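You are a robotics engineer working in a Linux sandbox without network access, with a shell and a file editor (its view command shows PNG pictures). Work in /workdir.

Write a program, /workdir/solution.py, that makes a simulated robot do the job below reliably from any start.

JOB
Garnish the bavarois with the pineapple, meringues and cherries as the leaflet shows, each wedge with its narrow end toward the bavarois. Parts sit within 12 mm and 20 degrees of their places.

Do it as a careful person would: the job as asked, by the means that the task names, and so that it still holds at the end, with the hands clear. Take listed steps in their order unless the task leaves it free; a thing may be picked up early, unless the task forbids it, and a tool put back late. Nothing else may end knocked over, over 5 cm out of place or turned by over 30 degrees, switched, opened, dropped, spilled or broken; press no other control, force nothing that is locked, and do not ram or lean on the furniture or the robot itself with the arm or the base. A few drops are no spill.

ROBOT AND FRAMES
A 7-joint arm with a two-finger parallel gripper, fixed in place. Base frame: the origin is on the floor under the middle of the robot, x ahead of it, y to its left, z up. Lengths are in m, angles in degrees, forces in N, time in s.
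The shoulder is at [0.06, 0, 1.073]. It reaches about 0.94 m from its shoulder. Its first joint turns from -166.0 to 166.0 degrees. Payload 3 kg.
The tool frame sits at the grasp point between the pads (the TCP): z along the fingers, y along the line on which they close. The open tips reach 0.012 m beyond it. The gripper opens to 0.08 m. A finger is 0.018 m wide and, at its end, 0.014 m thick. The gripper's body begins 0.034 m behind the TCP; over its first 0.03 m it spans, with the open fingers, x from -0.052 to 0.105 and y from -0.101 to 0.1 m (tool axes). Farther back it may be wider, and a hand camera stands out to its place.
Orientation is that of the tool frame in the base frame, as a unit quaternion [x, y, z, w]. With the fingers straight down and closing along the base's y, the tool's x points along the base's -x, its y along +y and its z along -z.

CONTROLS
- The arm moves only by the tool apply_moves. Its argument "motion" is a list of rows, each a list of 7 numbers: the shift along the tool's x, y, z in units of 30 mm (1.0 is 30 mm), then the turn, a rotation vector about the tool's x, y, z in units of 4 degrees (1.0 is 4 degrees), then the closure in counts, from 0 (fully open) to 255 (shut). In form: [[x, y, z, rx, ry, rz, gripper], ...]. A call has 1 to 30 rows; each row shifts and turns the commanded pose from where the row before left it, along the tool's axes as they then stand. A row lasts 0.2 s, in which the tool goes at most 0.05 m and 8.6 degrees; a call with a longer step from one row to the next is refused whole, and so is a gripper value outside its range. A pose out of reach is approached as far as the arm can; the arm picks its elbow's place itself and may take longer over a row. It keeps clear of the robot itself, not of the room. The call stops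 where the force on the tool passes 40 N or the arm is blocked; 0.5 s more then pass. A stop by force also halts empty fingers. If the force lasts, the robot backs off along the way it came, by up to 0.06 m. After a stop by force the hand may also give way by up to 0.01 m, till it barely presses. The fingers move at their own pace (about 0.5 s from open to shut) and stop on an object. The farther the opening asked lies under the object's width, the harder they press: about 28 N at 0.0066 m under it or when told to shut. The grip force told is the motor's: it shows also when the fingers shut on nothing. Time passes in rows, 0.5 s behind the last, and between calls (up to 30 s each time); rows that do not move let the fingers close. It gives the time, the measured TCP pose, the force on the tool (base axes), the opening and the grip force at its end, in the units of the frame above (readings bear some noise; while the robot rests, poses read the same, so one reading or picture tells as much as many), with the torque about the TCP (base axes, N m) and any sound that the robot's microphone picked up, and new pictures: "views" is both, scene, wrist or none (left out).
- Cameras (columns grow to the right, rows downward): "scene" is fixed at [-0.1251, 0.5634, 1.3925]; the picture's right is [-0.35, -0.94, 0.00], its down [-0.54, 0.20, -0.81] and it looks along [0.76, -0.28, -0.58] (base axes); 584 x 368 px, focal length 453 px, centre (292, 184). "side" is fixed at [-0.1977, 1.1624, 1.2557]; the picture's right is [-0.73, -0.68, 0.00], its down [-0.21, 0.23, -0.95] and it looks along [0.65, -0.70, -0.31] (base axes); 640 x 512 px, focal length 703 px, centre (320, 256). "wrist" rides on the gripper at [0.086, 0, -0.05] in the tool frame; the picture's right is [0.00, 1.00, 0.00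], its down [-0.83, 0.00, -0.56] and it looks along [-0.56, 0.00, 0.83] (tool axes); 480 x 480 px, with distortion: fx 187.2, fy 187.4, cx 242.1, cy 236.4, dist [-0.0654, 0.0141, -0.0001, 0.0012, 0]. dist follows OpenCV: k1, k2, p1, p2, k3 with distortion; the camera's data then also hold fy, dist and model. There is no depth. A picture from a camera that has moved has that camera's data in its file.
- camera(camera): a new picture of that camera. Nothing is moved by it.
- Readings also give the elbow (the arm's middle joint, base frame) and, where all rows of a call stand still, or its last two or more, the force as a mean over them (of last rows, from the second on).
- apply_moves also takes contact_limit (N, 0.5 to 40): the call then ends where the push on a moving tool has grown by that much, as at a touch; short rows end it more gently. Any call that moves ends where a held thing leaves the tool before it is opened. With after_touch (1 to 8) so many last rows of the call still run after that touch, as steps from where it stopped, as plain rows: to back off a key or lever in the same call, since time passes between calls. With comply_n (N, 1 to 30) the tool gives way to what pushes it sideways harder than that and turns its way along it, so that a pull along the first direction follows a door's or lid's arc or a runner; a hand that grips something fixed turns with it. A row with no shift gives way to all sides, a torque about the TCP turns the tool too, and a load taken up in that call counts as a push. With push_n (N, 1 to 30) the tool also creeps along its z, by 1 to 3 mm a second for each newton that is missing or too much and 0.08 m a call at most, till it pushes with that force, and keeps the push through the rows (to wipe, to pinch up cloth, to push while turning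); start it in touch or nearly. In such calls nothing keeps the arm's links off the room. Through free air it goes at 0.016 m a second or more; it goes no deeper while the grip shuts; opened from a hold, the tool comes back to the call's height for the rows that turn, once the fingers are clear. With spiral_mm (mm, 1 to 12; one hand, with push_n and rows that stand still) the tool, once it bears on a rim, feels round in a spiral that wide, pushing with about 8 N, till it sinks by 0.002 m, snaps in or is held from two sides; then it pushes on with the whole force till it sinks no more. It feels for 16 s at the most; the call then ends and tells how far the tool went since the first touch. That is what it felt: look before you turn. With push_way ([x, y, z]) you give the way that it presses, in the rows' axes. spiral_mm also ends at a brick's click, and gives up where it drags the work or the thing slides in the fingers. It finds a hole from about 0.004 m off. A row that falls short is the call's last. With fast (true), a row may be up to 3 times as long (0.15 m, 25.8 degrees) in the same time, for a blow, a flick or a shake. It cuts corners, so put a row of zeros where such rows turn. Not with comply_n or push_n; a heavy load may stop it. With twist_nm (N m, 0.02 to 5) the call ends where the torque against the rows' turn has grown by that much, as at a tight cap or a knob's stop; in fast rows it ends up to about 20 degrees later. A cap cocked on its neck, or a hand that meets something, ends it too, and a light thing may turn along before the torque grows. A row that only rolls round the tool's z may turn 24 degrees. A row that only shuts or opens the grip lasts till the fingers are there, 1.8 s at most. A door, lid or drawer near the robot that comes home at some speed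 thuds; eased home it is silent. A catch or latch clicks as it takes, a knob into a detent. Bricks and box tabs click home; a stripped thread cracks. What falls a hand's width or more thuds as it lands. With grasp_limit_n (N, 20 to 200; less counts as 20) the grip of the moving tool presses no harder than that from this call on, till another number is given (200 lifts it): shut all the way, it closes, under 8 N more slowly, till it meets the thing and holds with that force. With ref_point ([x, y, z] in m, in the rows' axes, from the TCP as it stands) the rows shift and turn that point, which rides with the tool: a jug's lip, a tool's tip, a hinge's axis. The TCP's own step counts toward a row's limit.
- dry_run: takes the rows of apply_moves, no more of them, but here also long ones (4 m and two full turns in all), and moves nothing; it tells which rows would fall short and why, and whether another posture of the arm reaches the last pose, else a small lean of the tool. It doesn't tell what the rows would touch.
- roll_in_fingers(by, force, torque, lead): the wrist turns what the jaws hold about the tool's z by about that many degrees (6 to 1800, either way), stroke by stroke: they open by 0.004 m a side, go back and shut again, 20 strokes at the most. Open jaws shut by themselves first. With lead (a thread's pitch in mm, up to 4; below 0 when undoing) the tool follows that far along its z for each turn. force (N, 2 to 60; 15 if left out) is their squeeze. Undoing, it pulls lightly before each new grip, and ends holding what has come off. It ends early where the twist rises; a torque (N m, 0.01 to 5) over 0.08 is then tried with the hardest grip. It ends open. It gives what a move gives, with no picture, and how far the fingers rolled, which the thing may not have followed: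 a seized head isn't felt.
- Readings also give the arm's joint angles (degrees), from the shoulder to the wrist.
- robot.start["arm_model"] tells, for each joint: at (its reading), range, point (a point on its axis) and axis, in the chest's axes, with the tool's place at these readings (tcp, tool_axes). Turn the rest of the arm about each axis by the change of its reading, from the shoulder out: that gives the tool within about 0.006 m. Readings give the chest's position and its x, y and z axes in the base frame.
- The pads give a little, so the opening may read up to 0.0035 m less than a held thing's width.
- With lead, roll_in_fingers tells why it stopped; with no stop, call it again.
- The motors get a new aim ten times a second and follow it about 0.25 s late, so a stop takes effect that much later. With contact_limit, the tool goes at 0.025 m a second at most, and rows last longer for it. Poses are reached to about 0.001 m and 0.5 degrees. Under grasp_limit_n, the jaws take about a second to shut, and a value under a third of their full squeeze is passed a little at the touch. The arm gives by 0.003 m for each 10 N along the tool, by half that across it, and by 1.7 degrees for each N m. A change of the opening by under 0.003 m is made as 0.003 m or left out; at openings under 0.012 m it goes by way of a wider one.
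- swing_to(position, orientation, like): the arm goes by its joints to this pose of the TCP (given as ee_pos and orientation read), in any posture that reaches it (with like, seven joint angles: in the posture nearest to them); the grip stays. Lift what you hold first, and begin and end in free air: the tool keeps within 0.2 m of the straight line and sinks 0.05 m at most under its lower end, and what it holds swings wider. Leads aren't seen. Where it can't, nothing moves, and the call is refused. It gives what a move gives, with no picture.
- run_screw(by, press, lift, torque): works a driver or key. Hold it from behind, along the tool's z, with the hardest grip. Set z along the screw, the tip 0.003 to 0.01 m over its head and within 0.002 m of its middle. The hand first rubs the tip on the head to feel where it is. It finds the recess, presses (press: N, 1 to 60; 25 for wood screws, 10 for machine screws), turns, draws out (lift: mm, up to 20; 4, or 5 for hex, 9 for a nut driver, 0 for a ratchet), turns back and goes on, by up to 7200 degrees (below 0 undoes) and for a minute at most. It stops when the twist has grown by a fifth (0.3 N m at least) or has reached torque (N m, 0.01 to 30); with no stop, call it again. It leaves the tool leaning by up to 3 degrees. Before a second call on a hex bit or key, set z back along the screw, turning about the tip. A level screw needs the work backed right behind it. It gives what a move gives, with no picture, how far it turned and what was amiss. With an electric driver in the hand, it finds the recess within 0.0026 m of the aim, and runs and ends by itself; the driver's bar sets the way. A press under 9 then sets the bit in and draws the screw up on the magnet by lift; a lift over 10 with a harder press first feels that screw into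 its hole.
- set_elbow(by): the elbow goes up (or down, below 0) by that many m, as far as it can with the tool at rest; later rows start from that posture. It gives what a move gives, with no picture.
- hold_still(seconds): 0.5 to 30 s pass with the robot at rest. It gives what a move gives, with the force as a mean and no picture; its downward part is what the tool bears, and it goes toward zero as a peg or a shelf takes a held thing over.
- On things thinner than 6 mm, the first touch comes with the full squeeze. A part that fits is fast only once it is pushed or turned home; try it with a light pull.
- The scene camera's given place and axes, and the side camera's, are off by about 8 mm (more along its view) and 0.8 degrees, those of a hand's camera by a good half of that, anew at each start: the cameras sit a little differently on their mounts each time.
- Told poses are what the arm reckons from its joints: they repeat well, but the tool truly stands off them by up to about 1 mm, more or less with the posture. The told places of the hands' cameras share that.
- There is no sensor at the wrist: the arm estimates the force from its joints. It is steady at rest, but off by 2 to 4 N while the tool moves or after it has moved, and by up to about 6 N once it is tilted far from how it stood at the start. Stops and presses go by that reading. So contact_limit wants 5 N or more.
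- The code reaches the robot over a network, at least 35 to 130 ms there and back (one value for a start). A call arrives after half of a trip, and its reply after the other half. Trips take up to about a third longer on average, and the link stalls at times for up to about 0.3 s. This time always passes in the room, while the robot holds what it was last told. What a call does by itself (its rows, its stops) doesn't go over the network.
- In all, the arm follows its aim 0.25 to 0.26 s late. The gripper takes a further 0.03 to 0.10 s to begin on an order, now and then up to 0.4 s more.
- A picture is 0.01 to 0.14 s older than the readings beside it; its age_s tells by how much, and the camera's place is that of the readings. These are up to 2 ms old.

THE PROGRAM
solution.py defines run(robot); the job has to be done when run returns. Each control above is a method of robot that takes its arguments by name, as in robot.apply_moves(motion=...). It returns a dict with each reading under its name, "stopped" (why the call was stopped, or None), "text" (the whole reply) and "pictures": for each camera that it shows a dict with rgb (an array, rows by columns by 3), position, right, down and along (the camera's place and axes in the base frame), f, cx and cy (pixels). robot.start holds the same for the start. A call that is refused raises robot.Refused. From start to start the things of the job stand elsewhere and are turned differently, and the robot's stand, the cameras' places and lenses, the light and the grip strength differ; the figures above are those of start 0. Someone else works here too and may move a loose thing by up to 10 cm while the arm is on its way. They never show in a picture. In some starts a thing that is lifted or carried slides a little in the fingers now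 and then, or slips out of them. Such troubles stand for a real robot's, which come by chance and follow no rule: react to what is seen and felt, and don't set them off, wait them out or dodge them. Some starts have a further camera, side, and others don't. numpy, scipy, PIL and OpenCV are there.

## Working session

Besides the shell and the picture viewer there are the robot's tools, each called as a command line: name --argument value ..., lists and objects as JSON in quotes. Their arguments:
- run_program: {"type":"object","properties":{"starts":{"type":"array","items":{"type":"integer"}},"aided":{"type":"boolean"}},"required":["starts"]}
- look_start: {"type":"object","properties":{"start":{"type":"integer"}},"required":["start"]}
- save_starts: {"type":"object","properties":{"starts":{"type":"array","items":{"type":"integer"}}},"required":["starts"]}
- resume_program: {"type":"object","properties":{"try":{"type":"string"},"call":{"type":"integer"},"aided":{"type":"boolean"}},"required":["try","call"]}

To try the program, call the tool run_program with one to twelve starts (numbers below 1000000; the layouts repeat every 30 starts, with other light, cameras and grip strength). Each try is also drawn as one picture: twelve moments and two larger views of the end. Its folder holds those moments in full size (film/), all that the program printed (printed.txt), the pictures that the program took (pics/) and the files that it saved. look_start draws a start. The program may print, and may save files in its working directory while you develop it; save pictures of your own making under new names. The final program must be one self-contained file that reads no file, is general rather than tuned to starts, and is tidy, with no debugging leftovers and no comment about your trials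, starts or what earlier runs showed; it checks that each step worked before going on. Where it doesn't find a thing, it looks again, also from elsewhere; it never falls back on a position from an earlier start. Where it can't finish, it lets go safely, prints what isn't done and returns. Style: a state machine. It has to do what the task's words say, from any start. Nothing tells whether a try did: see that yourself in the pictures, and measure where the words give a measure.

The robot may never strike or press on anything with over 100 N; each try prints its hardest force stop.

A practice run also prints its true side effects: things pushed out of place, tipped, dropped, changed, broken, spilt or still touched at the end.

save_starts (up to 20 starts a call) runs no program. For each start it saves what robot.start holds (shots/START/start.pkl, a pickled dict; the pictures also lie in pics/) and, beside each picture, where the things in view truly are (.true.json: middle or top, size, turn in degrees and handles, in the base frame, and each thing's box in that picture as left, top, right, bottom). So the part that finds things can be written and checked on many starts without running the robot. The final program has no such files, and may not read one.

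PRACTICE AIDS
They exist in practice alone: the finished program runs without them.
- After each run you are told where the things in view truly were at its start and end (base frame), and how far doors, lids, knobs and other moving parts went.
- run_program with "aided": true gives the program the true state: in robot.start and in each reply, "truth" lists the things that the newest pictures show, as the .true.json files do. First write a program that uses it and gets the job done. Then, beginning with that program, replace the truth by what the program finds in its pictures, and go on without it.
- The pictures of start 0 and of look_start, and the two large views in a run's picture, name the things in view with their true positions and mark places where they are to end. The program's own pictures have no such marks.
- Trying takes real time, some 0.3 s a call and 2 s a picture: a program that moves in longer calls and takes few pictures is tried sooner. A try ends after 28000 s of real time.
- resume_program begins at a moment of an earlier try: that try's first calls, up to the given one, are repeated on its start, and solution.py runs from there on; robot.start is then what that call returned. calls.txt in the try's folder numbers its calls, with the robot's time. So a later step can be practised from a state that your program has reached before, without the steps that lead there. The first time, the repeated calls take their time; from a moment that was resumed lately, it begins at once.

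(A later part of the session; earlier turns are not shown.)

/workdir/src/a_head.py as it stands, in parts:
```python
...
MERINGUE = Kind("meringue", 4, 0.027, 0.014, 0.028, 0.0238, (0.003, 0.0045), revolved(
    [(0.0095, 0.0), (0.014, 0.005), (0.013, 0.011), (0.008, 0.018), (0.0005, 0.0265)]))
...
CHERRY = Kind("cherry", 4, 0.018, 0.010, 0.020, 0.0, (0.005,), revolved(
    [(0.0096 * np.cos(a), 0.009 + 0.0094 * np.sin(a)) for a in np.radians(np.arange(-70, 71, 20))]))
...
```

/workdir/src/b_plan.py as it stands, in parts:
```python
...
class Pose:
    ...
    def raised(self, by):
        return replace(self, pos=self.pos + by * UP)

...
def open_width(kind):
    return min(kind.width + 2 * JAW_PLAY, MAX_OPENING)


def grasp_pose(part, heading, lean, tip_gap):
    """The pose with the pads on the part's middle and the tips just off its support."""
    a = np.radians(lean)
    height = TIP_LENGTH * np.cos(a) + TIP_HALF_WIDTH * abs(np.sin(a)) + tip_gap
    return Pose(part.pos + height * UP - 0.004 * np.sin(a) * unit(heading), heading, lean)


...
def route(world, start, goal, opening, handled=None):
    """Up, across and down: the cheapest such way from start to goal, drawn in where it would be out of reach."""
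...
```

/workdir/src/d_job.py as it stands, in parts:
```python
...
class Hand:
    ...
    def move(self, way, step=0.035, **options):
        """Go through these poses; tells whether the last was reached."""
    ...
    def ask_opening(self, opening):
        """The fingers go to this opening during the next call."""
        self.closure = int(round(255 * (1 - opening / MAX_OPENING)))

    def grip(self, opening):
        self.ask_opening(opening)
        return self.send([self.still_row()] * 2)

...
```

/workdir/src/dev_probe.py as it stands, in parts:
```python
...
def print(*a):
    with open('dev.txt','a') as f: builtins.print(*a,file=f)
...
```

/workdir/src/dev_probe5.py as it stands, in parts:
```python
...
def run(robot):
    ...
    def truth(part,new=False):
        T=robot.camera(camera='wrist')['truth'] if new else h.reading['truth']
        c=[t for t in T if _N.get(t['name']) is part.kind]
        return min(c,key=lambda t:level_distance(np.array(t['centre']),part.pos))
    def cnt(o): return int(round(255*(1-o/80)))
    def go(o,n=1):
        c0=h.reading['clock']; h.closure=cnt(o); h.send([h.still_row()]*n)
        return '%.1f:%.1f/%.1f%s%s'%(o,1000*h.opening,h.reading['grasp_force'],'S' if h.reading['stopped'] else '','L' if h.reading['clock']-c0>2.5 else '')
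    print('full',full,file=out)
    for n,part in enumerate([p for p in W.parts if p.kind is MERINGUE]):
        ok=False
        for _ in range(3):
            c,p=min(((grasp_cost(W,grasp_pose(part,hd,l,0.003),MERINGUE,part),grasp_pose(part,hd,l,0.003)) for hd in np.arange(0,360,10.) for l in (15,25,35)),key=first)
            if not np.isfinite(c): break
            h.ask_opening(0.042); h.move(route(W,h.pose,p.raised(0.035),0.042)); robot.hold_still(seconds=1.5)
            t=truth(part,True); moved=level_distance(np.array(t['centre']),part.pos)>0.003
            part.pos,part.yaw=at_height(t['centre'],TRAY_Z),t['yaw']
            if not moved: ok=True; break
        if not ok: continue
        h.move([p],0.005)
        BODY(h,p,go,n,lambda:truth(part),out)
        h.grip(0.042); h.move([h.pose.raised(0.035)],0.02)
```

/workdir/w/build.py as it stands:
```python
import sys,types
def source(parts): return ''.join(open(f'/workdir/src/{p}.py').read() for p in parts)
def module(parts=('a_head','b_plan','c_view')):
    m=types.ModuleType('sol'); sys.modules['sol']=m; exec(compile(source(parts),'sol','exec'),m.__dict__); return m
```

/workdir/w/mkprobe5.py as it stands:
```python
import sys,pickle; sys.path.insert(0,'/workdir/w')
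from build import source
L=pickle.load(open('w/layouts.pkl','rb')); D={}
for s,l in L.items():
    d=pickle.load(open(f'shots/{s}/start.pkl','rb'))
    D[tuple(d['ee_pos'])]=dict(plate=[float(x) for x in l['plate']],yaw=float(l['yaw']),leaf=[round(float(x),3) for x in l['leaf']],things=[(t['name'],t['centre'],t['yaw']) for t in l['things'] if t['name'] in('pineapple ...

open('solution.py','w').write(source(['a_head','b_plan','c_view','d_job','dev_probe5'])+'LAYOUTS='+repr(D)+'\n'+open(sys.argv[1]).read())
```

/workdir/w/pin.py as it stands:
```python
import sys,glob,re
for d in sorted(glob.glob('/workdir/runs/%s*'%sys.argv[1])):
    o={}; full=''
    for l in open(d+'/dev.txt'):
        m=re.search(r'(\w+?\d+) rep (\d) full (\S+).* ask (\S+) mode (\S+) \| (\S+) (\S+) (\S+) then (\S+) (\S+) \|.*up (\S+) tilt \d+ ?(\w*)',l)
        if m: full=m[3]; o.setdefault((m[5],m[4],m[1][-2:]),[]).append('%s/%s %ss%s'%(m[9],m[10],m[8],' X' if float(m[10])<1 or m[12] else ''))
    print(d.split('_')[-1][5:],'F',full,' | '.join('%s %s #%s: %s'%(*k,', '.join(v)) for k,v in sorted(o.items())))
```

```bash
cd /workdir && python3 - <<'E'
s=open('src/dev_probe5.py').read()
s=s.replace("for n,part in enumerate([p for p in W.parts if p.kind is MERINGUE]):","for n,part in enumerate([p for k in KINDS for p in W.parts if p.kind is k]):\n        K=part.kind; G=K.tip_gaps[0]; O=open_width(K)")
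s=s.replace("grasp_pose(part,hd,l,0.003),MERINGUE,part),grasp_pose(part,hd,l,0.003))","grasp_pose(part,hd,l,G),K,part),grasp_pose(part,hd,l,G))")
s=s.replace("h.ask_opening(0.042); h.move(route(W,h.pose,p.raised(0.035),0.042))","h.ask_opening(O); h.move(route(W,h.pose,p.raised(0.035),O))")
s=s.replace("BODY(h,p,go,n,lambda:truth(part),out)","BODY(h,p,go,n,lambda:truth(part),out,K)").replace("h.grip(0.042); h.move([h.pose","h.grip(O); h.move([h.pose")
open('src/dev_probe5.py','w').write(s)
E
cat > /tmp/plan.py <<'E'
KINDS=(MERINGUE,CHERRY)
def BODY(h,p,go,n,truth,out,K):
    o=[]
    for rep in range(3):
        if K is MERINGUE:
            k=0
            for ask in np.arange(27.92,21.0,-0.3137):
                go(ask+5); s=go(ask); k+=1
                if h.reading['stopped'] or h.reading['grasp_force']>1.0: break
        else:
            go(30); s=go(15.7)
        z=truth()['centre'][2]; h.move([p.raised(0.03)],0.015); o.append(s+'^%.0f(%.1f)'%(1000*(truth()['centre'][2]-z),h.reading['grasp_force'])); h.move([p],0.01)
        go(1000*open_width(K))
    print(K.name[:3],n,' '.join(o),file=out,flush=True)
E
python3 w/mkprobe5.py /tmp/plan.py && tail -30 src/dev_probe5.py
```

```text
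    def miss(l): return sum(min(np.linalg.norm(np.array(t['centre'])-c) for n,c,y in l['things']) for t in T0 if t['name'] in _N)
    lay=min(LAYOUTS.values(),key=miss)
    h=Hand(robot); W=World(plate=Site(np.array([*lay['plate'],0.0]),lay['yaw']),leaflet=Site(np.array([*lay['leaf'][:2],TABLE_Z]),lay['leaf'][2]))
    W.parts=[Part(_N[n],at_height(c,TRAY_Z),y) for n,c,y in lay['things']]
    rng=np.random.default_rng()
    out=open('dev.txt','w'); h.grip_limit=200
    h.grip(0.0); full=h.reading['grasp_force']
    def truth(part,new=False):
        T=robot.camera(camera='wrist')['truth'] if new else h.reading['truth']
        c=[t for t in T if _N.get(t['name']) is part.kind]
        return min(c,key=lambda t:level_distance(np.array(t['centre']),part.pos))
    def cnt(o): return int(round(255*(1-o/80)))
    def go(o,n=1):
        c0=h.reading['clock']; h.closure=cnt(o); h.send([h.still_row()]*n)
        return '%.1f:%.1f/%.1f%s%s'%(o,1000*h.opening,h.reading['grasp_force'],'S' if h.reading['stopped'] else '','L' if h.reading['clock']-c0>2.5 else '')
    print('full',full,file=out)
    for n,part in enumerate([p for k in KINDS for p in W.parts if p.kind is k]):
        K=part.kind; G=K.tip_gaps[0]; O=open_width(K)
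        ok=False
        for _ in range(3):
            c,p=min(((grasp_cost(W,grasp_pose(part,hd,l,G),K,part),grasp_pose(part,hd,l,G)) for hd in np.arange(0,360,10.) for l in (15,25,35)),key=first)
            if not np.isfinite(c): break
            h.ask_opening(O); h.move(route(W,h.pose,p.raised(0.035),O)); robot.hold_still(seconds=1.5)
            t=truth(part,True); moved=level_distance(np.array(t['centre']),part.pos)>0.003
            part.pos,part.yaw=at_height(t['centre'],TRAY_Z),t['yaw']
            if not moved: ok=True; break
        if not ok: continue
        h.move([p],0.005)
        BODY(h,p,go,n,lambda:truth(part),out,K)
        h.grip(O); h.move([h.pose.raised(0.035)],0.02)
```

run_program --starts '[32,29,20,4,62,89,33,22]' --aided true

```text
start 32: the program ran to its end; ended at 296 s after 238 calls; force stops 0; side effects: none; picture: runs/026_start32/film.png
truly, at the start (base frame, m): pineapple ring middle [0.338, 0.486, 0.751], turned -66.0 degrees; pineapple wedge middle [0.218, 0.384, 0.752], turned -46.0 degrees; meringue middle [0.803, 0.035, 0.757], turned -46.0 degrees; cocktail cherry middle [0.718, -0.048, 0.753], turned -46.0 degrees; pineapple wedge middle [0.182, 0.467, 0.752], turned 34.0 degrees; meringue middle [0.741, 0.1, 0.757], turned -46.0 degrees; cocktail cherry middle [0.655, 0.017, 0.753], turned -46.0 degrees; pineapple wedge middle [0.284, 0.413, 0.752], turned 139.0 degrees; meringue middle [0.759, -0.008, 0.757], turned -46.0 degrees; cocktail cherry middle [0.679, -0.084, 0.753], turned -46.0 degrees; pineapple wedge middle [0.248, 0.496, 0.752], turned -126.0 degrees; meringue middle [0.696, 0.057, 0.757], turned -46.0 degrees; cocktail cherry middle [0.617, -0.02, 0.753], turned -46.0 degrees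; baking tray middle [0.269, 0.456, 0.746], turned -66.0 degrees; leaflet middle [0.616, 0.546, 0.873], turned -55.0 degrees; bavarois middle [0.518, 0.214, 0.779], turned -45.0 degrees
truly, at the end (base frame, m): pineapple ring middle [0.338, 0.486, 0.751], turned -66.0 degrees; pineapple wedge middle [0.218, 0.384, 0.752], turned -46.0 degrees; meringue middle [0.803, 0.036, 0.757], turned -46.0 degrees; cocktail cherry middle [0.717, -0.048, 0.753], turned -45.0 degrees; pineapple wedge middle [0.182, 0.467, 0.752], turned 34.0 degrees; meringue middle [0.74, 0.099, 0.757], turned -46.0 degrees; cocktail cherry middle [0.655, 0.016, 0.753], turned -47.0 degrees; pineapple wedge middle [0.284, 0.413, 0.752], turned 139.0 degrees; meringue middle [0.758, -0.008, 0.757], turned -47.0 degrees; cocktail cherry middle [0.679, -0.083, 0.753], turned -46.0 degrees; pineapple wedge middle [0.248, 0.496, 0.752], turned -126.0 degrees; meringue middle [0.696, 0.057, 0.757], turned -45.0 degrees; cocktail cherry middle [0.617, -0.02, 0.753], turned -46.0 degrees; baking tray middle [0.711, 0.008, 0.746], turned -46.0 degrees; bavarois middle [0.518, 0.214, 0.779], turned -45.0 degrees

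start 29: the program ran to its end; ended at 362 s after 290 calls; force stops 0; side effects: garnish meringue1 broken; picture: runs/026_start29/film.png
truly, at the start (base frame, m): pineapple ring middle [0.417, 0.478, 0.751], turned -35.0 degrees; pineapple wedge middle [0.366, 0.329, 0.752], turned -15.0 degrees; meringue middle [0.887, 0.057, 0.757], turned -40.0 degrees; cocktail cherry middle [0.811, -0.034, 0.753], turned -40.0 degrees; pineapple wedge middle [0.293, 0.382, 0.752], turned 65.0 degrees; meringue middle [0.818, 0.115, 0.757], turned -40.0 degrees; cocktail cherry middle [0.742, 0.024, 0.753], turned -40.0 degrees; pineapple wedge middle [0.408, 0.388, 0.752], turned 170.0 degrees; meringue middle [0.848, 0.01, 0.757], turned -40.0 degrees; cocktail cherry middle [0.777, -0.075, 0.753], turned -40.0 degrees; pineapple wedge middle [0.335, 0.44, 0.752], turned -95.0 degrees; meringue middle [0.778, 0.067, 0.757], turned -40.0 degrees; cocktail cherry middle [0.708, -0.017, 0.753], turned -40.0 degrees; baking tray middle [0.373, 0.417, 0.746], turned -35.0 degrees
truly, at the end (base frame, m): pineapple ring middle [0.417, 0.478, 0.751], turned -35.0 degrees; pineapple wedge middle [0.366, 0.329, 0.752], turned -15.0 degrees; meringue middle [0.887, 0.056, 0.757], turned -39.0 degrees; cocktail cherry middle [0.812, -0.033, 0.753], turned -41.0 degrees; pineapple wedge middle [0.293, 0.382, 0.752], turned 65.0 degrees; meringue middle [0.819, 0.112, 0.757], turned -34.0 degrees; cocktail cherry middle [0.741, 0.023, 0.753], turned -41.0 degrees; pineapple wedge middle [0.408, 0.388, 0.752], turned 170.0 degrees; meringue middle [0.848, 0.009, 0.757], turned -38.0 degrees; cocktail cherry middle [0.777, -0.075, 0.753], turned -40.0 degrees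; pineapple wedge middle [0.335, 0.44, 0.752], turned -95.0 degrees; meringue middle [0.778, 0.067, 0.757], turned -40.0 degrees; cocktail cherry middle [0.708, -0.018, 0.753], turned -40.0 degrees; baking tray middle [0.798, 0.021, 0.746], turned -40.0 degrees; bavarois middle [0.589, 0.214, 0.779], turned -45.0 degrees

start 20: the program ran to its end; ended at 276 s after 211 calls; force stops 0; side effects: none; picture: runs/026_start20/film.png
truly, at the start (base frame, m): pineapple ring middle [0.028, 0.672, 0.751], turned -2.0 degrees; pineapple wedge middle [0.068, 0.521, 0.752], turned 18.0 degrees; meringue middle [0.696, 0.621, 0.757], turned -3.0 degrees; cocktail cherry middle [0.69, 0.502, 0.753], turned -3.0 degrees; pineapple wedge middle [-0.021, 0.523, 0.752], turned 98.0 degrees; meringue middle [0.606, 0.625, 0.757], turned -3.0 degrees; cocktail cherry middle [0.601, 0.506, 0.753], turned -3.0 degrees; pineapple wedge middle [0.071, 0.593, 0.752], turned -157.0 degrees; meringue middle [0.693, 0.559, 0.757], turned -3.0 degrees; cocktail cherry middle [0.688, 0.449, 0.753], turned -3.0 degrees; pineapple wedge middle [-0.019, 0.595, 0.752], turned -62.0 degrees; meringue middle [0.603, 0.563, 0.757], turned -3.0 degrees; cocktail cherry middle [0.598, 0.453, 0.753], turned -3.0 degrees; bavarois middle [0.365, 0.568, 0.779], turned 0.0 degrees
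truly, at the end (base frame, m): pineapple ring middle [0.028, 0.672, 0.751], turned -2.0 degrees; pineapple wedge middle [0.068, 0.521, 0.752], turned 18.0 degrees; meringue middle [0.696, 0.621, 0.757], turned -3.0 degrees; cocktail cherry middle [0.69, 0.503, 0.753], turned -2.0 degrees; pineapple wedge middle [-0.021, 0.523, 0.752], turned 98.0 degrees; meringue middle [0.606, 0.624, 0.757], turned -2.0 degrees; cocktail cherry middle [0.601, 0.506, 0.753], turned -3.0 degrees; pineapple wedge middle [0.071, 0.593, 0.752], turned -157.0 degrees; meringue middle [0.693, 0.558, 0.757], turned -2.0 degrees; cocktail cherry middle [0.689, 0.449, 0.753], turned 3.0 degrees; pineapple wedge middle [-0.019, 0.595, 0.752], turned -62.0 degrees; meringue middle [0.604, 0.563, 0.757], turned -2.0 degrees; cocktail cherry middle [0.599, 0.454, 0.753], turned -17.0 degrees; baking tray middle [0.647, 0.538, 0.746], turned -3.0 degrees; bavarois middle [0.365, 0.568, 0.779], turned 0.0 degrees

start 4: the program ran to its end; ended at 355 s after 258 calls; force stops 0; side effects: none; picture: runs/026_start4/film.png
truly, at the start (base frame, m): pineapple ring middle [0.024, 0.597, 0.751], turned -4.0 degrees; pineapple wedge middle [0.058, 0.444, 0.752], turned 16.0 degrees; meringue middle [0.649, 0.62, 0.757], turned 8.0 degrees; cocktail cherry middle [0.666, 0.502, 0.753], turned 8.0 degrees; pineapple wedge middle [-0.032, 0.451, 0.752], turned 96.0 degrees; meringue middle [0.56, 0.607, 0.757], turned 8.0 degrees; cocktail cherry middle [0.577, 0.49, 0.753], turned 8.0 degrees; pineapple wedge middle [0.063, 0.515, 0.752], turned -159.0 degrees; meringue middle [0.658, 0.559, 0.757], turned 8.0 degrees; cocktail cherry middle [0.673, 0.45, 0.753], turned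 8.0 degrees; pineapple wedge middle [-0.027, 0.522, 0.752], turned -64.0 degrees; meringue middle [0.569, 0.546, 0.757], turned 8.0 degrees; cocktail cherry middle [0.584, 0.437, 0.753], turned 8.0 degrees
truly, at the end (base frame, m): pineapple ring middle [0.024, 0.597, 0.751], turned -4.0 degrees; pineapple wedge middle [0.058, 0.444, 0.752], turned 16.0 degrees; meringue middle [0.648, 0.62, 0.757], turned 9.0 degrees; cocktail cherry middle [0.665, 0.502, 0.753], turned 10.0 degrees; pineapple wedge middle [-0.032, 0.451, 0.752], turned 96.0 degrees; meringue middle [0.56, 0.608, 0.757], turned 10.0 degrees; cocktail cherry middle [0.576, 0.49, 0.753], turned 9.0 degrees; pineapple wedge middle [0.063, 0.515, 0.752], turned -159.0 degrees; meringue middle [0.656, 0.559, 0.757], turned 4.0 degrees; cocktail cherry middle [0.674, 0.449, 0.753], turned 7.0 degrees; pineapple wedge middle [-0.027, 0.522, 0.752], turned -64.0 degrees; meringue middle [0.569, 0.546, 0.757], turned 8.0 degrees; cocktail cherry middle [0.583, 0.438, 0.753], turned 10.0 degrees; baking tray middle [0.617, 0.53, 0.746], turned 8.0 degrees; bavarois middle [0.315, 0.518, 0.779], turned 0.0 degrees

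start 62: the program ran to its end; ended at 307 s after 233 calls; force stops 0; side effects: none; picture: runs/026_start62/film.png
truly, at the start (base frame, m): pineapple ring middle [0.338, 0.486, 0.751], turned -66.0 degrees; pineapple wedge middle [0.218, 0.385, 0.752], turned -46.0 degrees; meringue middle [0.803, 0.035, 0.757], turned -46.0 degrees; cocktail cherry middle [0.718, -0.047, 0.753], turned -46.0 degrees; pineapple wedge middle [0.182, 0.467, 0.752], turned 34.0 degrees; meringue middle [0.741, 0.1, 0.757], turned -46.0 degrees; cocktail cherry middle [0.655, 0.017, 0.753], turned -46.0 degrees; pineapple wedge middle [0.284, 0.413, 0.752], turned 139.0 degrees; meringue middle [0.759, -0.008, 0.757], turned -46.0 degrees; cocktail cherry middle [0.679, -0.084, 0.753], turned -46.0 degrees; pineapple wedge middle [0.248, 0.496, 0.752], turned -126.0 degrees; meringue middle [0.696, 0.057, 0.757], turned -46.0 degrees; cocktail cherry middle [0.617, -0.02, 0.753], turned -46.0 degrees
truly, at the end (base frame, m): pineapple ring middle [0.338, 0.486, 0.751], turned -66.0 degrees; pineapple wedge middle [0.218, 0.385, 0.752], turned -46.0 degrees; meringue middle [0.803, 0.036, 0.757], turned -46.0 degrees; cocktail cherry middle [0.718, -0.049, 0.753], turned -36.0 degrees; pineapple wedge middle [0.182, 0.467, 0.752], turned 34.0 degrees; meringue middle [0.741, 0.1, 0.757], turned -46.0 degrees; cocktail cherry middle [0.655, 0.016, 0.753], turned -47.0 degrees; pineapple wedge middle [0.284, 0.413, 0.752], turned 139.0 degrees; meringue middle [0.759, -0.008, 0.757], turned -46.0 degrees; cocktail cherry middle [0.68, -0.085, 0.753], turned -46.0 degrees; pineapple wedge middle [0.248, 0.496, 0.752], turned -126.0 degrees; meringue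 middle [0.696, 0.057, 0.757], turned -45.0 degrees; cocktail cherry middle [0.617, -0.02, 0.753], turned -46.0 degrees; baking tray middle [0.711, 0.009, 0.746], turned -46.0 degrees; bavarois middle [0.518, 0.214, 0.779], turned -45.0 degrees

start 89: the program ran to its end; ended at 328 s after 258 calls; force stops 0; side effects: none; picture: runs/026_start89/film.png
truly, at the start (base frame, m): pineapple ring middle [0.417, 0.478, 0.751], turned -35.0 degrees; pineapple wedge middle [0.366, 0.33, 0.752], turned -15.0 degrees; meringue middle [0.887, 0.058, 0.757], turned -40.0 degrees; cocktail cherry middle [0.811, -0.034, 0.753], turned -40.0 degrees; pineapple wedge middle [0.293, 0.382, 0.752], turned 65.0 degrees; meringue middle [0.818, 0.115, 0.757], turned -40.0 degrees; cocktail cherry middle [0.742, 0.024, 0.753], turned -40.0 degrees; pineapple wedge middle [0.408, 0.388, 0.752], turned 170.0 degrees; meringue middle [0.848, 0.01, 0.757], turned -40.0 degrees; cocktail cherry middle [0.777, -0.075, 0.753], turned -40.0 degrees; pineapple wedge middle [0.335, 0.44, 0.752], turned -95.0 degrees; meringue middle [0.778, 0.068, 0.757], turned -40.0 degrees; cocktail cherry middle [0.708, -0.017, 0.753], turned -40.0 degrees; baking tray middle [0.373, 0.417, 0.746], turned -35.0 degrees
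truly, at the end (base frame, m): pineapple ring middle [0.417, 0.478, 0.751], turned -35.0 degrees; pineapple wedge middle [0.366, 0.33, 0.752], turned -15.0 degrees; meringue middle [0.887, 0.058, 0.757], turned -39.0 degrees; cocktail cherry middle [0.81, -0.034, 0.753], turned -41.0 degrees; pineapple wedge middle [0.293, 0.382, 0.752], turned 65.0 degrees; meringue middle [0.818, 0.115, 0.757], turned -38.0 degrees; cocktail cherry middle [0.741, 0.025, 0.753], turned -40.0 degrees; pineapple wedge middle [0.408, 0.388, 0.752], turned 170.0 degrees; meringue middle [0.847, 0.01, 0.757], turned -40.0 degrees; cocktail cherry middle [0.777, -0.074, 0.753], turned -40.0 degrees; pineapple wedge middle [0.335, 0.44, 0.752], turned -95.0 degrees; meringue middle [0.779, 0.067, 0.757], turned -40.0 degrees; cocktail cherry middle [0.71, -0.016, 0.753], turned -40.0 degrees; baking tray middle [0.798, 0.021, 0.746], turned -40.0 degrees; bavarois middle [0.589, 0.214, 0.779], turned -45.0 degrees

start 33: the program ran to its end; ended at 325 s after 246 calls; force stops 0; side effects: none; picture: runs/026_start33/film.png
truly, at the start (base frame, m): pineapple ring middle [0.111, 0.56, 0.751], turned -4.0 degrees; pineapple wedge middle [0.147, 0.408, 0.752], turned 16.0 degrees; meringue middle [0.69, 0.549, 0.757], turned 15.0 degrees; cocktail cherry middle [0.722, 0.434, 0.753], turned 15.0 degrees; pineapple wedge middle [0.057, 0.413, 0.752], turned 96.0 degrees; meringue middle [0.603, 0.525, 0.757], turned 15.0 degrees; cocktail cherry middle [0.635, 0.41, 0.753], turned 15.0 degrees; pineapple wedge middle [0.151, 0.479, 0.752], turned -159.0 degrees; meringue middle [0.707, 0.489, 0.757], turned 15.0 degrees; cocktail cherry middle [0.736, 0.383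, 0.753], turned 15.0 degrees; pineapple wedge middle [0.061, 0.485, 0.752], turned -64.0 degrees; meringue middle [0.62, 0.465, 0.757], turned 15.0 degrees; cocktail cherry middle [0.649, 0.359, 0.753], turned 15.0 degrees
truly, at the end (base frame, m): pineapple ring middle [0.111, 0.56, 0.751], turned -4.0 degrees; pineapple wedge middle [0.147, 0.408, 0.752], turned 16.0 degrees; meringue middle [0.689, 0.549, 0.757], turned 19.0 degrees; cocktail cherry middle [0.722, 0.434, 0.753], turned 15.0 degrees; pineapple wedge middle [0.057, 0.413, 0.752], turned 96.0 degrees; meringue middle [0.603, 0.525, 0.757], turned 16.0 degrees; cocktail cherry middle [0.635, 0.41, 0.753], turned 14.0 degrees; pineapple wedge middle [0.151, 0.479, 0.752], turned -159.0 degrees; meringue middle [0.707, 0.489, 0.757], turned 14.0 degrees; cocktail cherry middle [0.737, 0.384, 0.753], turned 15.0 degrees; pineapple wedge middle [0.061, 0.485, 0.752], turned -64.0 degrees; meringue middle [0.62, 0.466, 0.757], turned 16.0 degrees; cocktail cherry middle [0.649, 0.359, 0.753], turned 16.0 degrees; baking tray middle [0.669, 0.455, 0.746], turned 15.0 degrees; bavarois middle [0.365, 0.468, 0.779], turned 0.0 degrees

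start 22: the program ran to its end; ended at 378 s after 291 calls; force stops 0; side effects: none; picture: runs/026_start22/film.png
truly, at the start (base frame, m): pineapple ring middle [0.011, 0.645, 0.751], turned 5.0 degrees; pineapple wedge middle [0.069, 0.499, 0.752], turned 25.0 degrees; meringue middle [0.608, 0.64, 0.757], turned 0.0 degrees; cocktail cherry middle [0.608, 0.521, 0.753], turned 0.0 degrees; pineapple wedge middle [-0.02, 0.491, 0.752], turned 105.0 degrees; meringue middle [0.518, 0.641, 0.757], turned 0.0 degrees; cocktail cherry middle [0.518, 0.522, 0.753], turned 0.0 degrees; pineapple wedge middle [0.063, 0.571, 0.752], turned -150.0 degrees; meringue middle [0.608, 0.578, 0.757], turned 0.0 degrees; cocktail cherry middle [0.607, 0.468, 0.753], turned 0.0 degrees; pineapple wedge middle [-0.027, 0.563, 0.752], turned -55.0 degrees; meringue middle [0.518, 0.579, 0.757], turned 0.0 degrees; cocktail cherry middle [0.517, 0.469, 0.753], turned 0.0 degrees; bavarois middle [0.315, 0.568, 0.779], turned 0.0 degrees; baking tray middle [0.563, 0.556, 0.746], turned 0.0 degrees
truly, at the end (base frame, m): pineapple ring middle [0.011, 0.645, 0.751], turned 5.0 degrees; pineapple wedge middle [0.069, 0.499, 0.752], turned 25.0 degrees; meringue middle [0.608, 0.639, 0.757], turned 1.0 degrees; cocktail cherry middle [0.607, 0.521, 0.753], turned -1.0 degrees; pineapple wedge middle [-0.02, 0.491, 0.752], turned 105.0 degrees; meringue middle [0.517, 0.64, 0.757], turned 1.0 degrees; cocktail cherry middle [0.518, 0.522, 0.753], turned 0.0 degrees; pineapple wedge middle [0.063, 0.571, 0.752], turned -150.0 degrees; meringue middle [0.556, 0.609, 0.757], turned 1.0 degrees; cocktail cherry middle [0.607, 0.469, 0.753], turned -1.0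 degrees; pineapple wedge middle [-0.027, 0.563, 0.752], turned -55.0 degrees; meringue middle [0.518, 0.579, 0.757], turned 3.0 degrees; cocktail cherry middle [0.516, 0.469, 0.753], turned -2.0 degrees; baking tray middle [0.563, 0.556, 0.746], turned 0.0 degrees; bavarois middle [0.315, 0.568, 0.779], turned 0.0 degrees; white pizza box right back ear middle [0.508, 0.561, 0.556], turned to 0.0 degrees (shut 90.0, open 0.0)
truly, parts that move: white pizza box right back ear turns from 90 (shut) to 0 (open) degrees: 0 at the start, 0 to 0 on the way, 0 at the end
```

```bash
cd /workdir && for d in runs/026*; do echo $d; cat $d/dev.txt; done
```

```text
runs/026_start20
full 30.9
mer 1 27.0:27.0/1.9^31(1.9) 26.7:27.0/2.5^29(2.3) 26.7:26.7/2.0^29(2.8)
mer 2 26.7:26.7/2.2^31(2.3) 26.7:26.7/2.4^31(2.5) 27.3:27.0/1.5^30(1.2)
mer 3 26.7:27.0/2.5^30(2.1) 26.7:27.0/2.1^31(2.8) 27.3:27.0/1.3^30(1.4)
che 4 15.7:17.5/12.3^30(12.4) 15.7:17.5/10.8^30(11.1) 15.7:17.5/11.1^31(11.8)
che 5 15.7:17.7/10.8^30(10.7) 15.7:17.7/11.2^30(10.6) 15.7:17.7/11.0^29(11.4)
che 6 15.7:17.5/11.0^30(10.5) 15.7:17.5/11.1^30(11.1) 15.7:17.5/11.5^30(11.1)
che 7 15.7:17.7/11.4^30(11.8) 15.7:17.5/11.0^30(11.0) 15.7:17.5/11.4^30(10.5)
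runs/026_start22
full 19.4
mer 0 26.7:26.9/1.5^30(1.8) 26.4:26.9/1.6^30(1.4) 26.4:26.6/1.3^31(1.9)
mer 1 26.4:26.9/1.7^29(1.6) 26.4:26.6/1.6^30(1.6) 26.4:26.6/2.2^31(1.9)
mer 2 26.4:26.6/1.5^30(1.4) 26.4:26.6/1.5^31(1.4) 26.4:26.2/1.3^29(1.9)
mer 3 26.4:26.6/2.2^31(1.9) 26.4:26.6/1.9^29(1.5) 26.4:26.6/1.6^31(1.4)
che 4 15.7:17.9/7.1^30(6.7) 15.7:17.9/6.6^30(7.3) 15.7:17.6/8.4^30(8.4)
che 5 15.7:17.9/6.8^30(6.4) 15.7:17.9/8.4^28(8.5) 15.7:17.9/7.2^29(6.8)
che 6 15.7:17.9/6.9^30(6.7) 15.7:17.9/7.0^30(6.7) 15.7:17.9/7.1^30(7.0)
che 7 15.7:17.9/7.1^30(6.8) 15.7:17.6/8.6^30(8.8) 15.7:17.9/6.7^30(6.4)
runs/026_start29
full 31.1
mer 0 26.7:26.6/1.1^30(1.2) 27.0:26.8/1.1^29(0.7) 26.4:26.4/2.2^31(2.0)
mer 1 26.7:26.8/1.5^30(2.0) 26.7:26.7/2.1^31(2.2) 21.6:21.9/2.4^28(2.0)
mer 2 26.4:26.6/2.1^31(2.2) 26.4:26.6/2.7^29(2.2) 26.4:25.6/6.9^29(7.3)
mer 3 27.3:27.4/2.2^30(2.2) 27.6:27.8/1.2^29(0.9) 27.3:27.4/2.1^31(2.3)
che 4 15.7:17.5/11.3^30(11.4) 15.7:17.5/10.8^30(10.7) 15.7:17.4/11.3^30(11.8)
che 5 15.7:17.5/11.5^30(11.3) 15.7:17.5/11.3^28(10.9) 15.7:17.7/10.8^30(11.6)
che 6 15.7:17.7/11.1^30(10.9) 15.7:17.7/10.7^30(11.1) 15.7:17.5/12.8^30(12.6)
che 7 15.7:17.7/11.2^30(11.4) 15.7:17.7/11.3^30(11.2) 15.7:17.7/11.3^30(10.7)
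runs/026_start32
full 34.0
mer 0 27.3:27.6/2.1^31(1.6) 27.9:27.6/1.3^29(0.7) 27.3:27.4/2.0^30(2.6)
mer 1 27.0:27.4/2.7^31(1.7) 27.6:27.6/1.3^30(1.4) 27.3:27.4/2.0^29(2.3)
mer 2 26.7:26.9/1.7^31(2.1) 26.7:26.7/2.3^29(2.5) 27.0:26.9/1.4^31(1.5)
mer 3 26.4:26.7/2.1^30(1.7) 26.4:26.5/2.1^29(2.4) 27.0:26.9/1.9^30(1.2)
che 4 15.7:17.0/9.0^30(9.0) 15.7:16.8/8.4^30(8.9) 15.7:16.8/9.2^30(9.4)
che 5 15.7:17.0/12.0^30(12.5) 15.7:16.8/12.3^30(12.0) 15.7:16.8/12.3^31(12.3)
che 6 15.7:16.8/9.2^30(9.5) 15.7:16.8/9.0^28(9.2) 15.7:16.8/9.8^30(9.5)
che 7 15.7:17.0/13.6^30(13.3) 15.7:17.3/12.7^30(12.8) 15.7:17.3/12.2^30(11.9)
runs/026_start33
full 17.4
mer 0 26.7:26.7/1.7^29(1.4) 26.4:26.7/1.9^30(1.2) 26.4:26.7/1.6^30(1.2)
mer 1 27.3:27.6/1.7^30(1.4) 27.3:27.6/1.3^30(1.6) 27.9:27.9/1.1^29(0.6)
mer 2 26.7:27.0/1.9^30(1.3) 26.7:27.0/1.7^30(0.5) 26.4:26.7/1.8^30(1.5)
mer 3 27.3:27.6/1.3^31(1.4) 27.0:27.3/1.4^29(1.8) 27.3:27.0/4.9^31(4.7)
che 4 15.7:17.7/8.1^31(7.8) 15.7:17.7/7.3^30(7.6) 15.7:18.0/5.9^30(5.9)
che 5 15.7:18.0/7.5^30(7.5) 15.7:18.0/7.6^30(7.6) 15.7:18.0/7.8^29(8.4)
che 6 15.7:17.7/6.7^30(7.3) 15.7:18.0/5.7^30(6.0) 15.7:18.0/5.9^29(6.1)
che 7 15.7:18.0/7.7^30(7.9) 15.7:18.0/7.9^30(7.8) 15.7:18.0/7.4^31(7.8)
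runs/026_start4
full 33.4
mer 0 27.0:26.9/1.2^30(1.4) 26.7:26.6/2.5^31(2.1) 26.7:25.8/6.8^29(6.8)
mer 1 26.7:26.0/7.4^31(7.7) 26.7:26.9/2.3^30(2.1) 27.3:27.2/1.5^31(0.8)
mer 2 26.4:26.3/1.3^29(1.5) 26.0:26.3/2.4^30(2.3) 26.0:26.3/2.0^30(2.4)
mer 3 27.6:27.4/1.3^30(1.6) 27.3:27.4/2.1^31(2.0) 27.0:27.4/2.1^31(2.5)
che 4 15.7:17.6/10.5^29(9.7) 15.7:17.4/12.0^31(12.0) 15.7:17.6/9.7^30(9.3)
che 5 15.7:17.4/12.0^30(11.6) 15.7:17.6/9.2^30(8.9) 15.7:17.4/11.9^29(11.7)
che 6 15.7:17.6/9.0^30(9.0) 15.7:17.4/11.2^30(11.3) 15.7:17.6/9.2^31(9.3)
che 7 15.7:17.4/12.2^30(11.6) 15.7:17.6/9.3^30(9.6) 15.7:17.6/8.9^31(8.4)
runs/026_start62
full 33.7
mer 0 27.3:27.4/2.0^31(1.3) 27.9:27.6/1.7^31(1.1) 27.3:27.4/2.0^29(2.6)
mer 1 27.6:27.6/1.4^30(1.0) 27.3:27.4/2.6^31(2.8) 27.6:27.6/1.2^30(1.5)
mer 2 27.0:26.9/1.5^30(2.1) 26.7:26.9/2.3^30(2.5) 26.7:26.9/2.0S^30(2.4)
mer 3 26.4:26.6/3.0^30(2.6) 26.4:26.4/2.3^30(2.0) 27.0:26.9/1.6^31(0.8)
che 4 15.7:17.5/12.0^30(11.8) 15.7:17.8/9.7^30(9.1) 15.7:17.5/8.4^31(8.6)
che 5 15.7:17.8/10.0^30(10.4) 15.7:17.8/9.1^30(9.4) 15.7:17.8/9.0^30(9.0)
che 6 15.7:17.5/12.1^30(11.5) 15.7:17.8/9.9^30(10.0) 15.7:17.8/8.8^30(9.1)
che 7 15.7:17.5/12.1^31(12.6) 15.7:17.8/9.9^30(10.3) 15.7:17.5/12.2^31(12.2)
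runs/026_start89
full 16.6
mer 0 27.0:26.7/1.1^30(0.4) 26.4:26.7/1.2^30(1.9) 26.4:26.4/2.0^31(1.5)
mer 1 27.0:27.1/1.6^30(1.1) 26.7:27.1/1.3^29(0.8) 26.7:26.1/5.0^31(4.9)
mer 2 26.7:26.7/1.1^30(1.0) 26.4:26.7/2.0^29(1.1) 26.4:26.7/1.5^29(1.7)
mer 3 27.3:27.7/1.6^31(2.2) 27.3:27.4/2.3^31(2.0) 27.3:27.4/1.3^31(1.2)
che 4 15.7:17.5/9.9^30(10.7) 15.7:17.8/8.4^29(8.8) 15.7:17.5/10.7^30(10.5)
che 5 15.7:17.8/10.5^30(10.7) 15.7:17.8/10.8^30(10.2) 15.7:17.8/10.7^31(9.7)
che 6 15.7:17.8/11.1^30(10.8) 15.7:17.8/11.1^28(10.1) 15.7:17.8/10.6^31(11.2)
che 7 15.7:17.8/11.3^29(11.4) 15.7:17.8/10.3^30(10.3) 15.7:17.8/10.5^29(10.7)
```

```bash
cd /workdir; grep -h -E "choose.*(wedge|ring)|grasp" runs/017_start{1,2,20,24}/dev.txt | cut -c1-150 | head -70; cat src/dev_probe3.py | sed -n 20,60p; python3 w/pin.py 023 2>&1 | head -60
```

```text
   40   19 choose  > approach wedge [-0.067  0.476  0.744] -> [0.413 0.567 0.748] cost 0.37 lean 20 h 16.4 turn -13 -58
   50   21 align   > grasp    err [-0.9 -0.5] y-1 n 3514
   56   23 grasp   > carry    open 24.0/17.6 rel [-1.7 -0.2  9.1] tilt 0
   73   35 choose  > approach wedge [0.032 0.536 0.744] -> [0.217 0.568 0.748] cost 0.40 lean 20 h 16.4 turn 102 105
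   82   37 align   > grasp    err [1.  0.6] y-2 n 4514
   88   39 grasp   > carry    open 24.3/17.0 rel [-0.6  0.3  9. ] tilt 1
   98   49 choose  > approach wedge [0.023 0.465 0.744] -> [0.316 0.666 0.748] cost 0.65 lean 15 h 15.9 turn -81 20
  108   52 align   > grasp    err [-0.9  0.2] y0 n 4414
  114   54 grasp   > carry    open 24.3/18.0 rel [ 0.8 -0.4  7.9] tilt 0
  125   64 choose  > approach wedge [-0.055  0.549  0.744] -> [0.315 0.47  0.748] cost 0.95 lean -20 h 19.4 turn 9 28
  132   66 align   > grasp    err [-0.9  0.4] y-0 n 4414
  138   68 grasp   > carry    open 22.8/18.2 rel [ 3.4 -0.2 11.1] tilt 0
  150   78 choose  > approach meringue [0.548 0.562 0.744] -> [0.385 0.637 0.748] cost 0.54 lean 15 h 16.9 turn 89 -14
  161   80 align   > grasp    err [ 0.8 -0.6] n 4414
  167   82 grasp   > carry    open 25.5/8.1 rel [0.5 0.6 5. ] tilt 0
  179   92 choose  > approach meringue [0.637 0.577 0.744] -> [0.246 0.638 0.748] cost 0.61 lean 20 h 17.4 turn 180 59
  192   95 align   > grasp    err [-0.3  1.9] n 4414
  198   97 grasp   > carry    open 25.5/7.7 rel [ 0.6 -0.1  3.8] tilt 0
  209  107 choose  > approach meringue [0.536 0.623 0.744] -> [0.246 0.499 0.748] cost 0.81 lean 20 h 17.4 turn -104 157
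  223  110 align   > grasp    err [-1.4  1.7] n 4414
  228  112 grasp   > carry    open 25.8/8.7 rel [ 1.4 -0.1  5.2] tilt 0
  246  123 choose  > approach meringue [0.628 0.637 0.744] -> [0.384 0.498 0.748] cost 0.92 lean 30 h 17.9 turn 180 -97
  255  125 align   > grasp    err [-0.4  1.8] n 4414
  260  127 grasp   > carry    open 25.8/7.0 rel [ 0.7 -0.7  5.5] tilt 0
  279  138 choose  > approach ring [0.001 0.622 0.744] -> [0.315 0.568 0.818] cost 0.20 lean 0 h 16.0 turn 7 22
  288  140 align   > grasp    err [ 0.3 -1.6] n 4414
  294  142 grasp   > carry    open 48.0/16.8 rel [1.3 0.1 8.8] tilt 0
  315  154 align   > grasp    err [-1.4 -0.4] n 4414
  321  156 grasp   > carry    open 15.6/17.0 rel [0.1 0.4 7.4] tilt 0
  339  168 align   > grasp    err [-0.3 -0.1] n 4414
  345  170 grasp   > carry    open 14.7/17.4 rel [0.3 0.3 7.4] tilt 1
  364  182 align   > grasp    err [-0.2 -0.4] n 4414
  369  184 grasp   > carry    open 15.6/17.3 rel [-0.9 -0.2  7.4] tilt 0
  380  194 choose  > approach meringue [0.268 0.518 0.816] -> [0.246 0.638 0.748] cost 0.64 lean 25 h 17.7 turn -14 59
  407  205 align   > grasp    err [0.1 1. ] n 4414
  412  207 grasp   > carry    open 15.6/17.1 rel [-0.5 -0.1  9.6] tilt 1
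   42   19 choose  > approach wedge [0.285 0.414 0.744] -> [0.45  0.284 0.748] cost 0.39 lean 20 h 16.4 turn 76 98
   53   21 align   > grasp    err [-0.9 -0.5] y-1 n 4414
   59   23 grasp   > carry    open 24.4/18.7 rel [0.  0.4 8.3] tilt 1
   69   33 choose  > approach wedge [0.183 0.466 0.744] -> [0.589 0.145 0.748] cost 0.39 lean 20 h 16.4 turn -39 -60
   78   35 align   > grasp    err [-0.8 -0.1] y0 n 4414
   84   37 grasp   > carry    open 24.0/17.0 rel [-1.4  0.1  8.5] tilt 0
   96   47 choose  > approach wedge [0.249 0.496 0.744] -> [0.589 0.284 0.748] cost 0.60 lean 15 h 15.9 turn 163 16
  110   50 align   > grasp    err [-2.3 -1.4] y0 n 4414
  117   52 grasp   > carry    open 22.6/17.5 rel [-3.9 -0.3  8. ] tilt 0
  132   63 choose  > approach wedge [0.218 0.386 0.744] -> [0.45  0.145 0.748] cost 1.38 lean -15 h 18.9 turn 65 24
  139   65 align   > grasp    err [-2.5  0.3] y2 n 4414
  145   67 grasp   > carry    open 24.0/17.4 rel [-1.1  0.8 11.3] tilt 1
  158   77 choose  > approach meringue [0.741 0.1   0.744] -> [0.519 0.312 0.748] cost 0.44 lean 20 h 17.4 turn 37 52
  170   79 align   > grasp    err [ 0.4 -0.1] n 4414
  176   81 grasp   > carry    open 25.6/9.1 rel [0.2 0.2 4.6] tilt 0
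  187   91 choose  > approach meringue [ 0.759 -0.008  0.744] -> [0.617 0.214 0.748] cost 0.47 lean 20 h 17.4 turn 44 -22
  200   93 align   > grasp    err [ 0.6 -0.5] n 4414
  206   95 grasp   > carry    open 26.0/9.0 rel [ 0.7 -0.2  3.5] tilt 0
  216  105 choose  > approach meringue [0.696 0.058 0.744] -> [0.519 0.116 0.748] cost 0.50 lean 25 h 17.7 turn 22 -104
  225  107 align   > grasp    err [-0.3 -0.2] n 4414
  231  109 grasp   > carry    open 25.6/6.8 rel [-1.2 -0.3  6. ] tilt 0
  244  119 choose  > approach meringue [0.804 0.036 0.744] -> [0.421 0.214 0.748] cost 0.74 lean 15 h 16.9 turn 59 149
  255  121 align   > grasp    err [ 0.2 -0.1] n 4414
  260  123 grasp   > carry    open 25.6/8.1 rel [0.1 0.4 3.2] tilt 0
  273  133 choose  > approach ring [0.34  0.486 0.744] -> [0.519 0.214 0.818] cost 0.21 lean 0 h 16.0 turn -15 22
  283  135 align   > grasp    err [-0.8  0.2] n 4414
  288  137 grasp   > carry    open 48.2/18.0 rel [1.3 0.1 8.6] tilt 0
  310  149 align   > grasp    err [0.4 0.1] n 4414
  316  151 grasp   > carry    open 15.2/16.9 rel [0.5 0.1 8.2] tilt 1
  336  163 align   > grasp    err [-0.2  0.5] n 4414
  342  165 grasp   > carry    open 14.6/17.6 rel [-0.3  0.7  8.2] tilt 1
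  361  177 align   > grasp    err [-0.7  1. ] n 4414
  367  179 grasp   > carry    open 15.2/16.6 rel [0.5 0.4 8.4] tilt 1
  386  191 align   > grasp    err [-0.3  0.1] n 4414
        if k.name not in PLAN: continue
        first_time=True
        for rep in range(REPS[k.name]):
            lean,gap,rel,ask,mode=PLAN[k.name](rng,rep,full)
            def pose_for():
                hs=part.yaw+rel+np.arange(0,360,45.)
                c,p=min(((grasp_cost(W,grasp_pose(part,hd,lean,0.003),k,part)+0.02*rng.random(),grasp_pose(part,hd,lean,gap/1000)) for hd in hs),key=first)
                return p if np.isfinite(c) else None
            p=pose_for()
            if p is None: continue
            h.ask_opening(open_width(k))
            h.move(route(W,h.pose,p.raised(0.035),open_width(k)))
            if first_time:
                for _ in range(6):
                    t=truth(part,True); moved=level_distance(np.array(t['centre']),part.pos)>0.003
                    part.pos,part.yaw=at_height(t['centre'],TRAY_Z),t['yaw']
                    if not moved and _>0: break
                first_time=False; p=pose_for()
                if p is None: continue
                h.move(route(W,h.pose,p.raised(0.035),open_width(k)))
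            ok=h.move([p],0.005)
            t0=truth(part); c0=h.reading['clock']
            if ok:
                CLOSE(h,ask/1000,mode); o,f,dt,st=h.opening,h.reading['grasp_force'],h.reading['clock']-c0,h.reading['stopped']; t1=truth(part)
                h.move([p.raised(0.012)],0.012); t2=truth(part); o2,f2=h.opening,h.reading['grasp_force']
                h.move([p.raised(0.001)],0.004,contact_limit=8)
                print('%s%d rep %d full %.1f lean %d gap %.1f rel %.0f ask %.1f mode %s | %.1f %.1f %.1f then %.1f %.1f | yaw %.0f up %.0f tilt %d %s'%(k.name,idx,rep,full,lean,gap,(p.heading-t0['yaw'])%360,ask,mode,1000*o,f,dt,1000*o2,f2,wrap(t1['yaw']-t0['yaw']),1000*(t2['centre'][2]-t0['centre'][2]),t2['tilt'],'STOP' if st else ''),file=out,flush=True)
            else: print(k.name,idx,'touch',file=out,flush=True)
            h.grip(open_width(k)); h.move([h.pose.raised(0.035)],0.02)
            t=truth(part); part.pos,part.yaw=at_height(t['centre'],TRAY_Z),t['yaw']
            if t['tilt']>10 or (ok and f2<1): break
def CLOSE(h,ask,mode): h.grip(ask)
119 F 31.8 limit 23.6 #e2: 25.2/9.5 1.8s, 25.5/8.4 1.5s | plain 23.6 #11: 25.5/10.2 1.0s, 25.5/8.6 1.2s | ramp 23.6 #e5: 25.2/7.7 2.0s, 24.8/7.2 2.2s | slow 23.6 #e8: 25.5/8.2 2.2s, 25.2/6.9 2.4s
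122 F 17.3 limit 23.6 #11: 25.3/6.4 1.7s, 25.2/7.7 1.6s | plain 23.6 #e8: 25.2/8.4 1.8s, 25.3/8.2 1.2s | ramp 23.6 #e5: 25.3/6.5 2.6s, 24.8/7.3 2.2s | slow 23.6 #e2: 25.7/8.4 2.6s, 25.5/8.5 2.7s
20 F 30.9 limit 23.6 #e8: 24.3/6.9 1.4s, 24.8/6.3 1.5s | ramp 23.6 #11: 24.8/8.0 2.5s, 24.5/7.8 2.5s | slow 23.6 #e5: 24.3/6.5 2.2s, 24.5/5.7 2.4s
29 F 31.1 limit 23.6 #e5: 24.4/8.6 1.6s, 24.4/8.2 1.8s | plain 23.6 #e2: 25.0/9.6 1.2s, 23.8/0.0 1.6s X | ramp 23.6 #11: 24.6/10.8 1.9s, 23.8/0.0 2.3s X | slow 23.6 #e8: 24.8/7.8 2.4s, 24.8/7.6 2.6s
32 F 34.0 limit 23.6 #e5: 24.6/11.1 1.5s, 24.6/10.5 1.9s | plain 23.6 #11: 23.0/10.2 1.2s X, 23.0/7.6 1.4s | ramp 23.6 #e2: 23.0/7.2 2.1s, 23.9/0.0 2.5s X | slow 23.6 #e8: 23.9/0.2 2.8s X
34 F 27.0 plain 23.6 #11: 26.2/10.7 1.1s, 26.0/10.2 1.1s | ramp 23.6 #e8: 25.6/8.5 2.0s, 25.8/8.1 2.1s | slow 23.6 #e5: 25.6/10.2 2.3s
62 F 33.7 limit 23.6 #e5: 25.2/9.3 1.9s, 25.0/7.5 1.8s | plain 23.6 #e8: 24.7/9.1 1.3s, 25.2/9.7 1.3s | ramp 23.6 #11: 23.5/0.1 2.5s X | slow 23.6 #e2: 25.2/10.4 2.3s, 25.4/9.9 2.3s
64 F 20.3 limit 23.6 #e5: 25.9/7.1 1.4s, 25.9/6.9 1.3s | plain 23.6 #11: 26.2/7.6 1.1s, 26.2/8.4 1.2s | ramp 23.6 #e8: 25.9/8.3 2.1s, 25.6/7.4 2.0s | slow 23.6 #e2: 26.2/6.8 2.3s, 26.2/7.2 2.3s
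89 F 16.6 limit 23.6 #e8: 24.8/7.3 1.9s, 24.8/6.1 2.1s | plain 23.6 #e2: 25.1/9.5 1.4s, 25.1/8.6 1.9s | ramp 23.6 #e5: 24.8/5.1 2.7s, 24.8/5.6 2.2s | slow 23.6 #11: 25.1/8.0 2.8s, 25.4/10.6 2.2s
92 F 18.7 limit 23.6 #e2: 24.8/6.7 1.4s, 25.5/8.8 1.5s | plain 23.6 #e5: 25.5/8.9 1.3s | ramp 23.6 #11: 25.5/8.1 2.1s, 25.2/8.6 2.3s | slow 23.6 #e8: 25.2/9.0 2.6s, 25.5/7.3 2.4s
```

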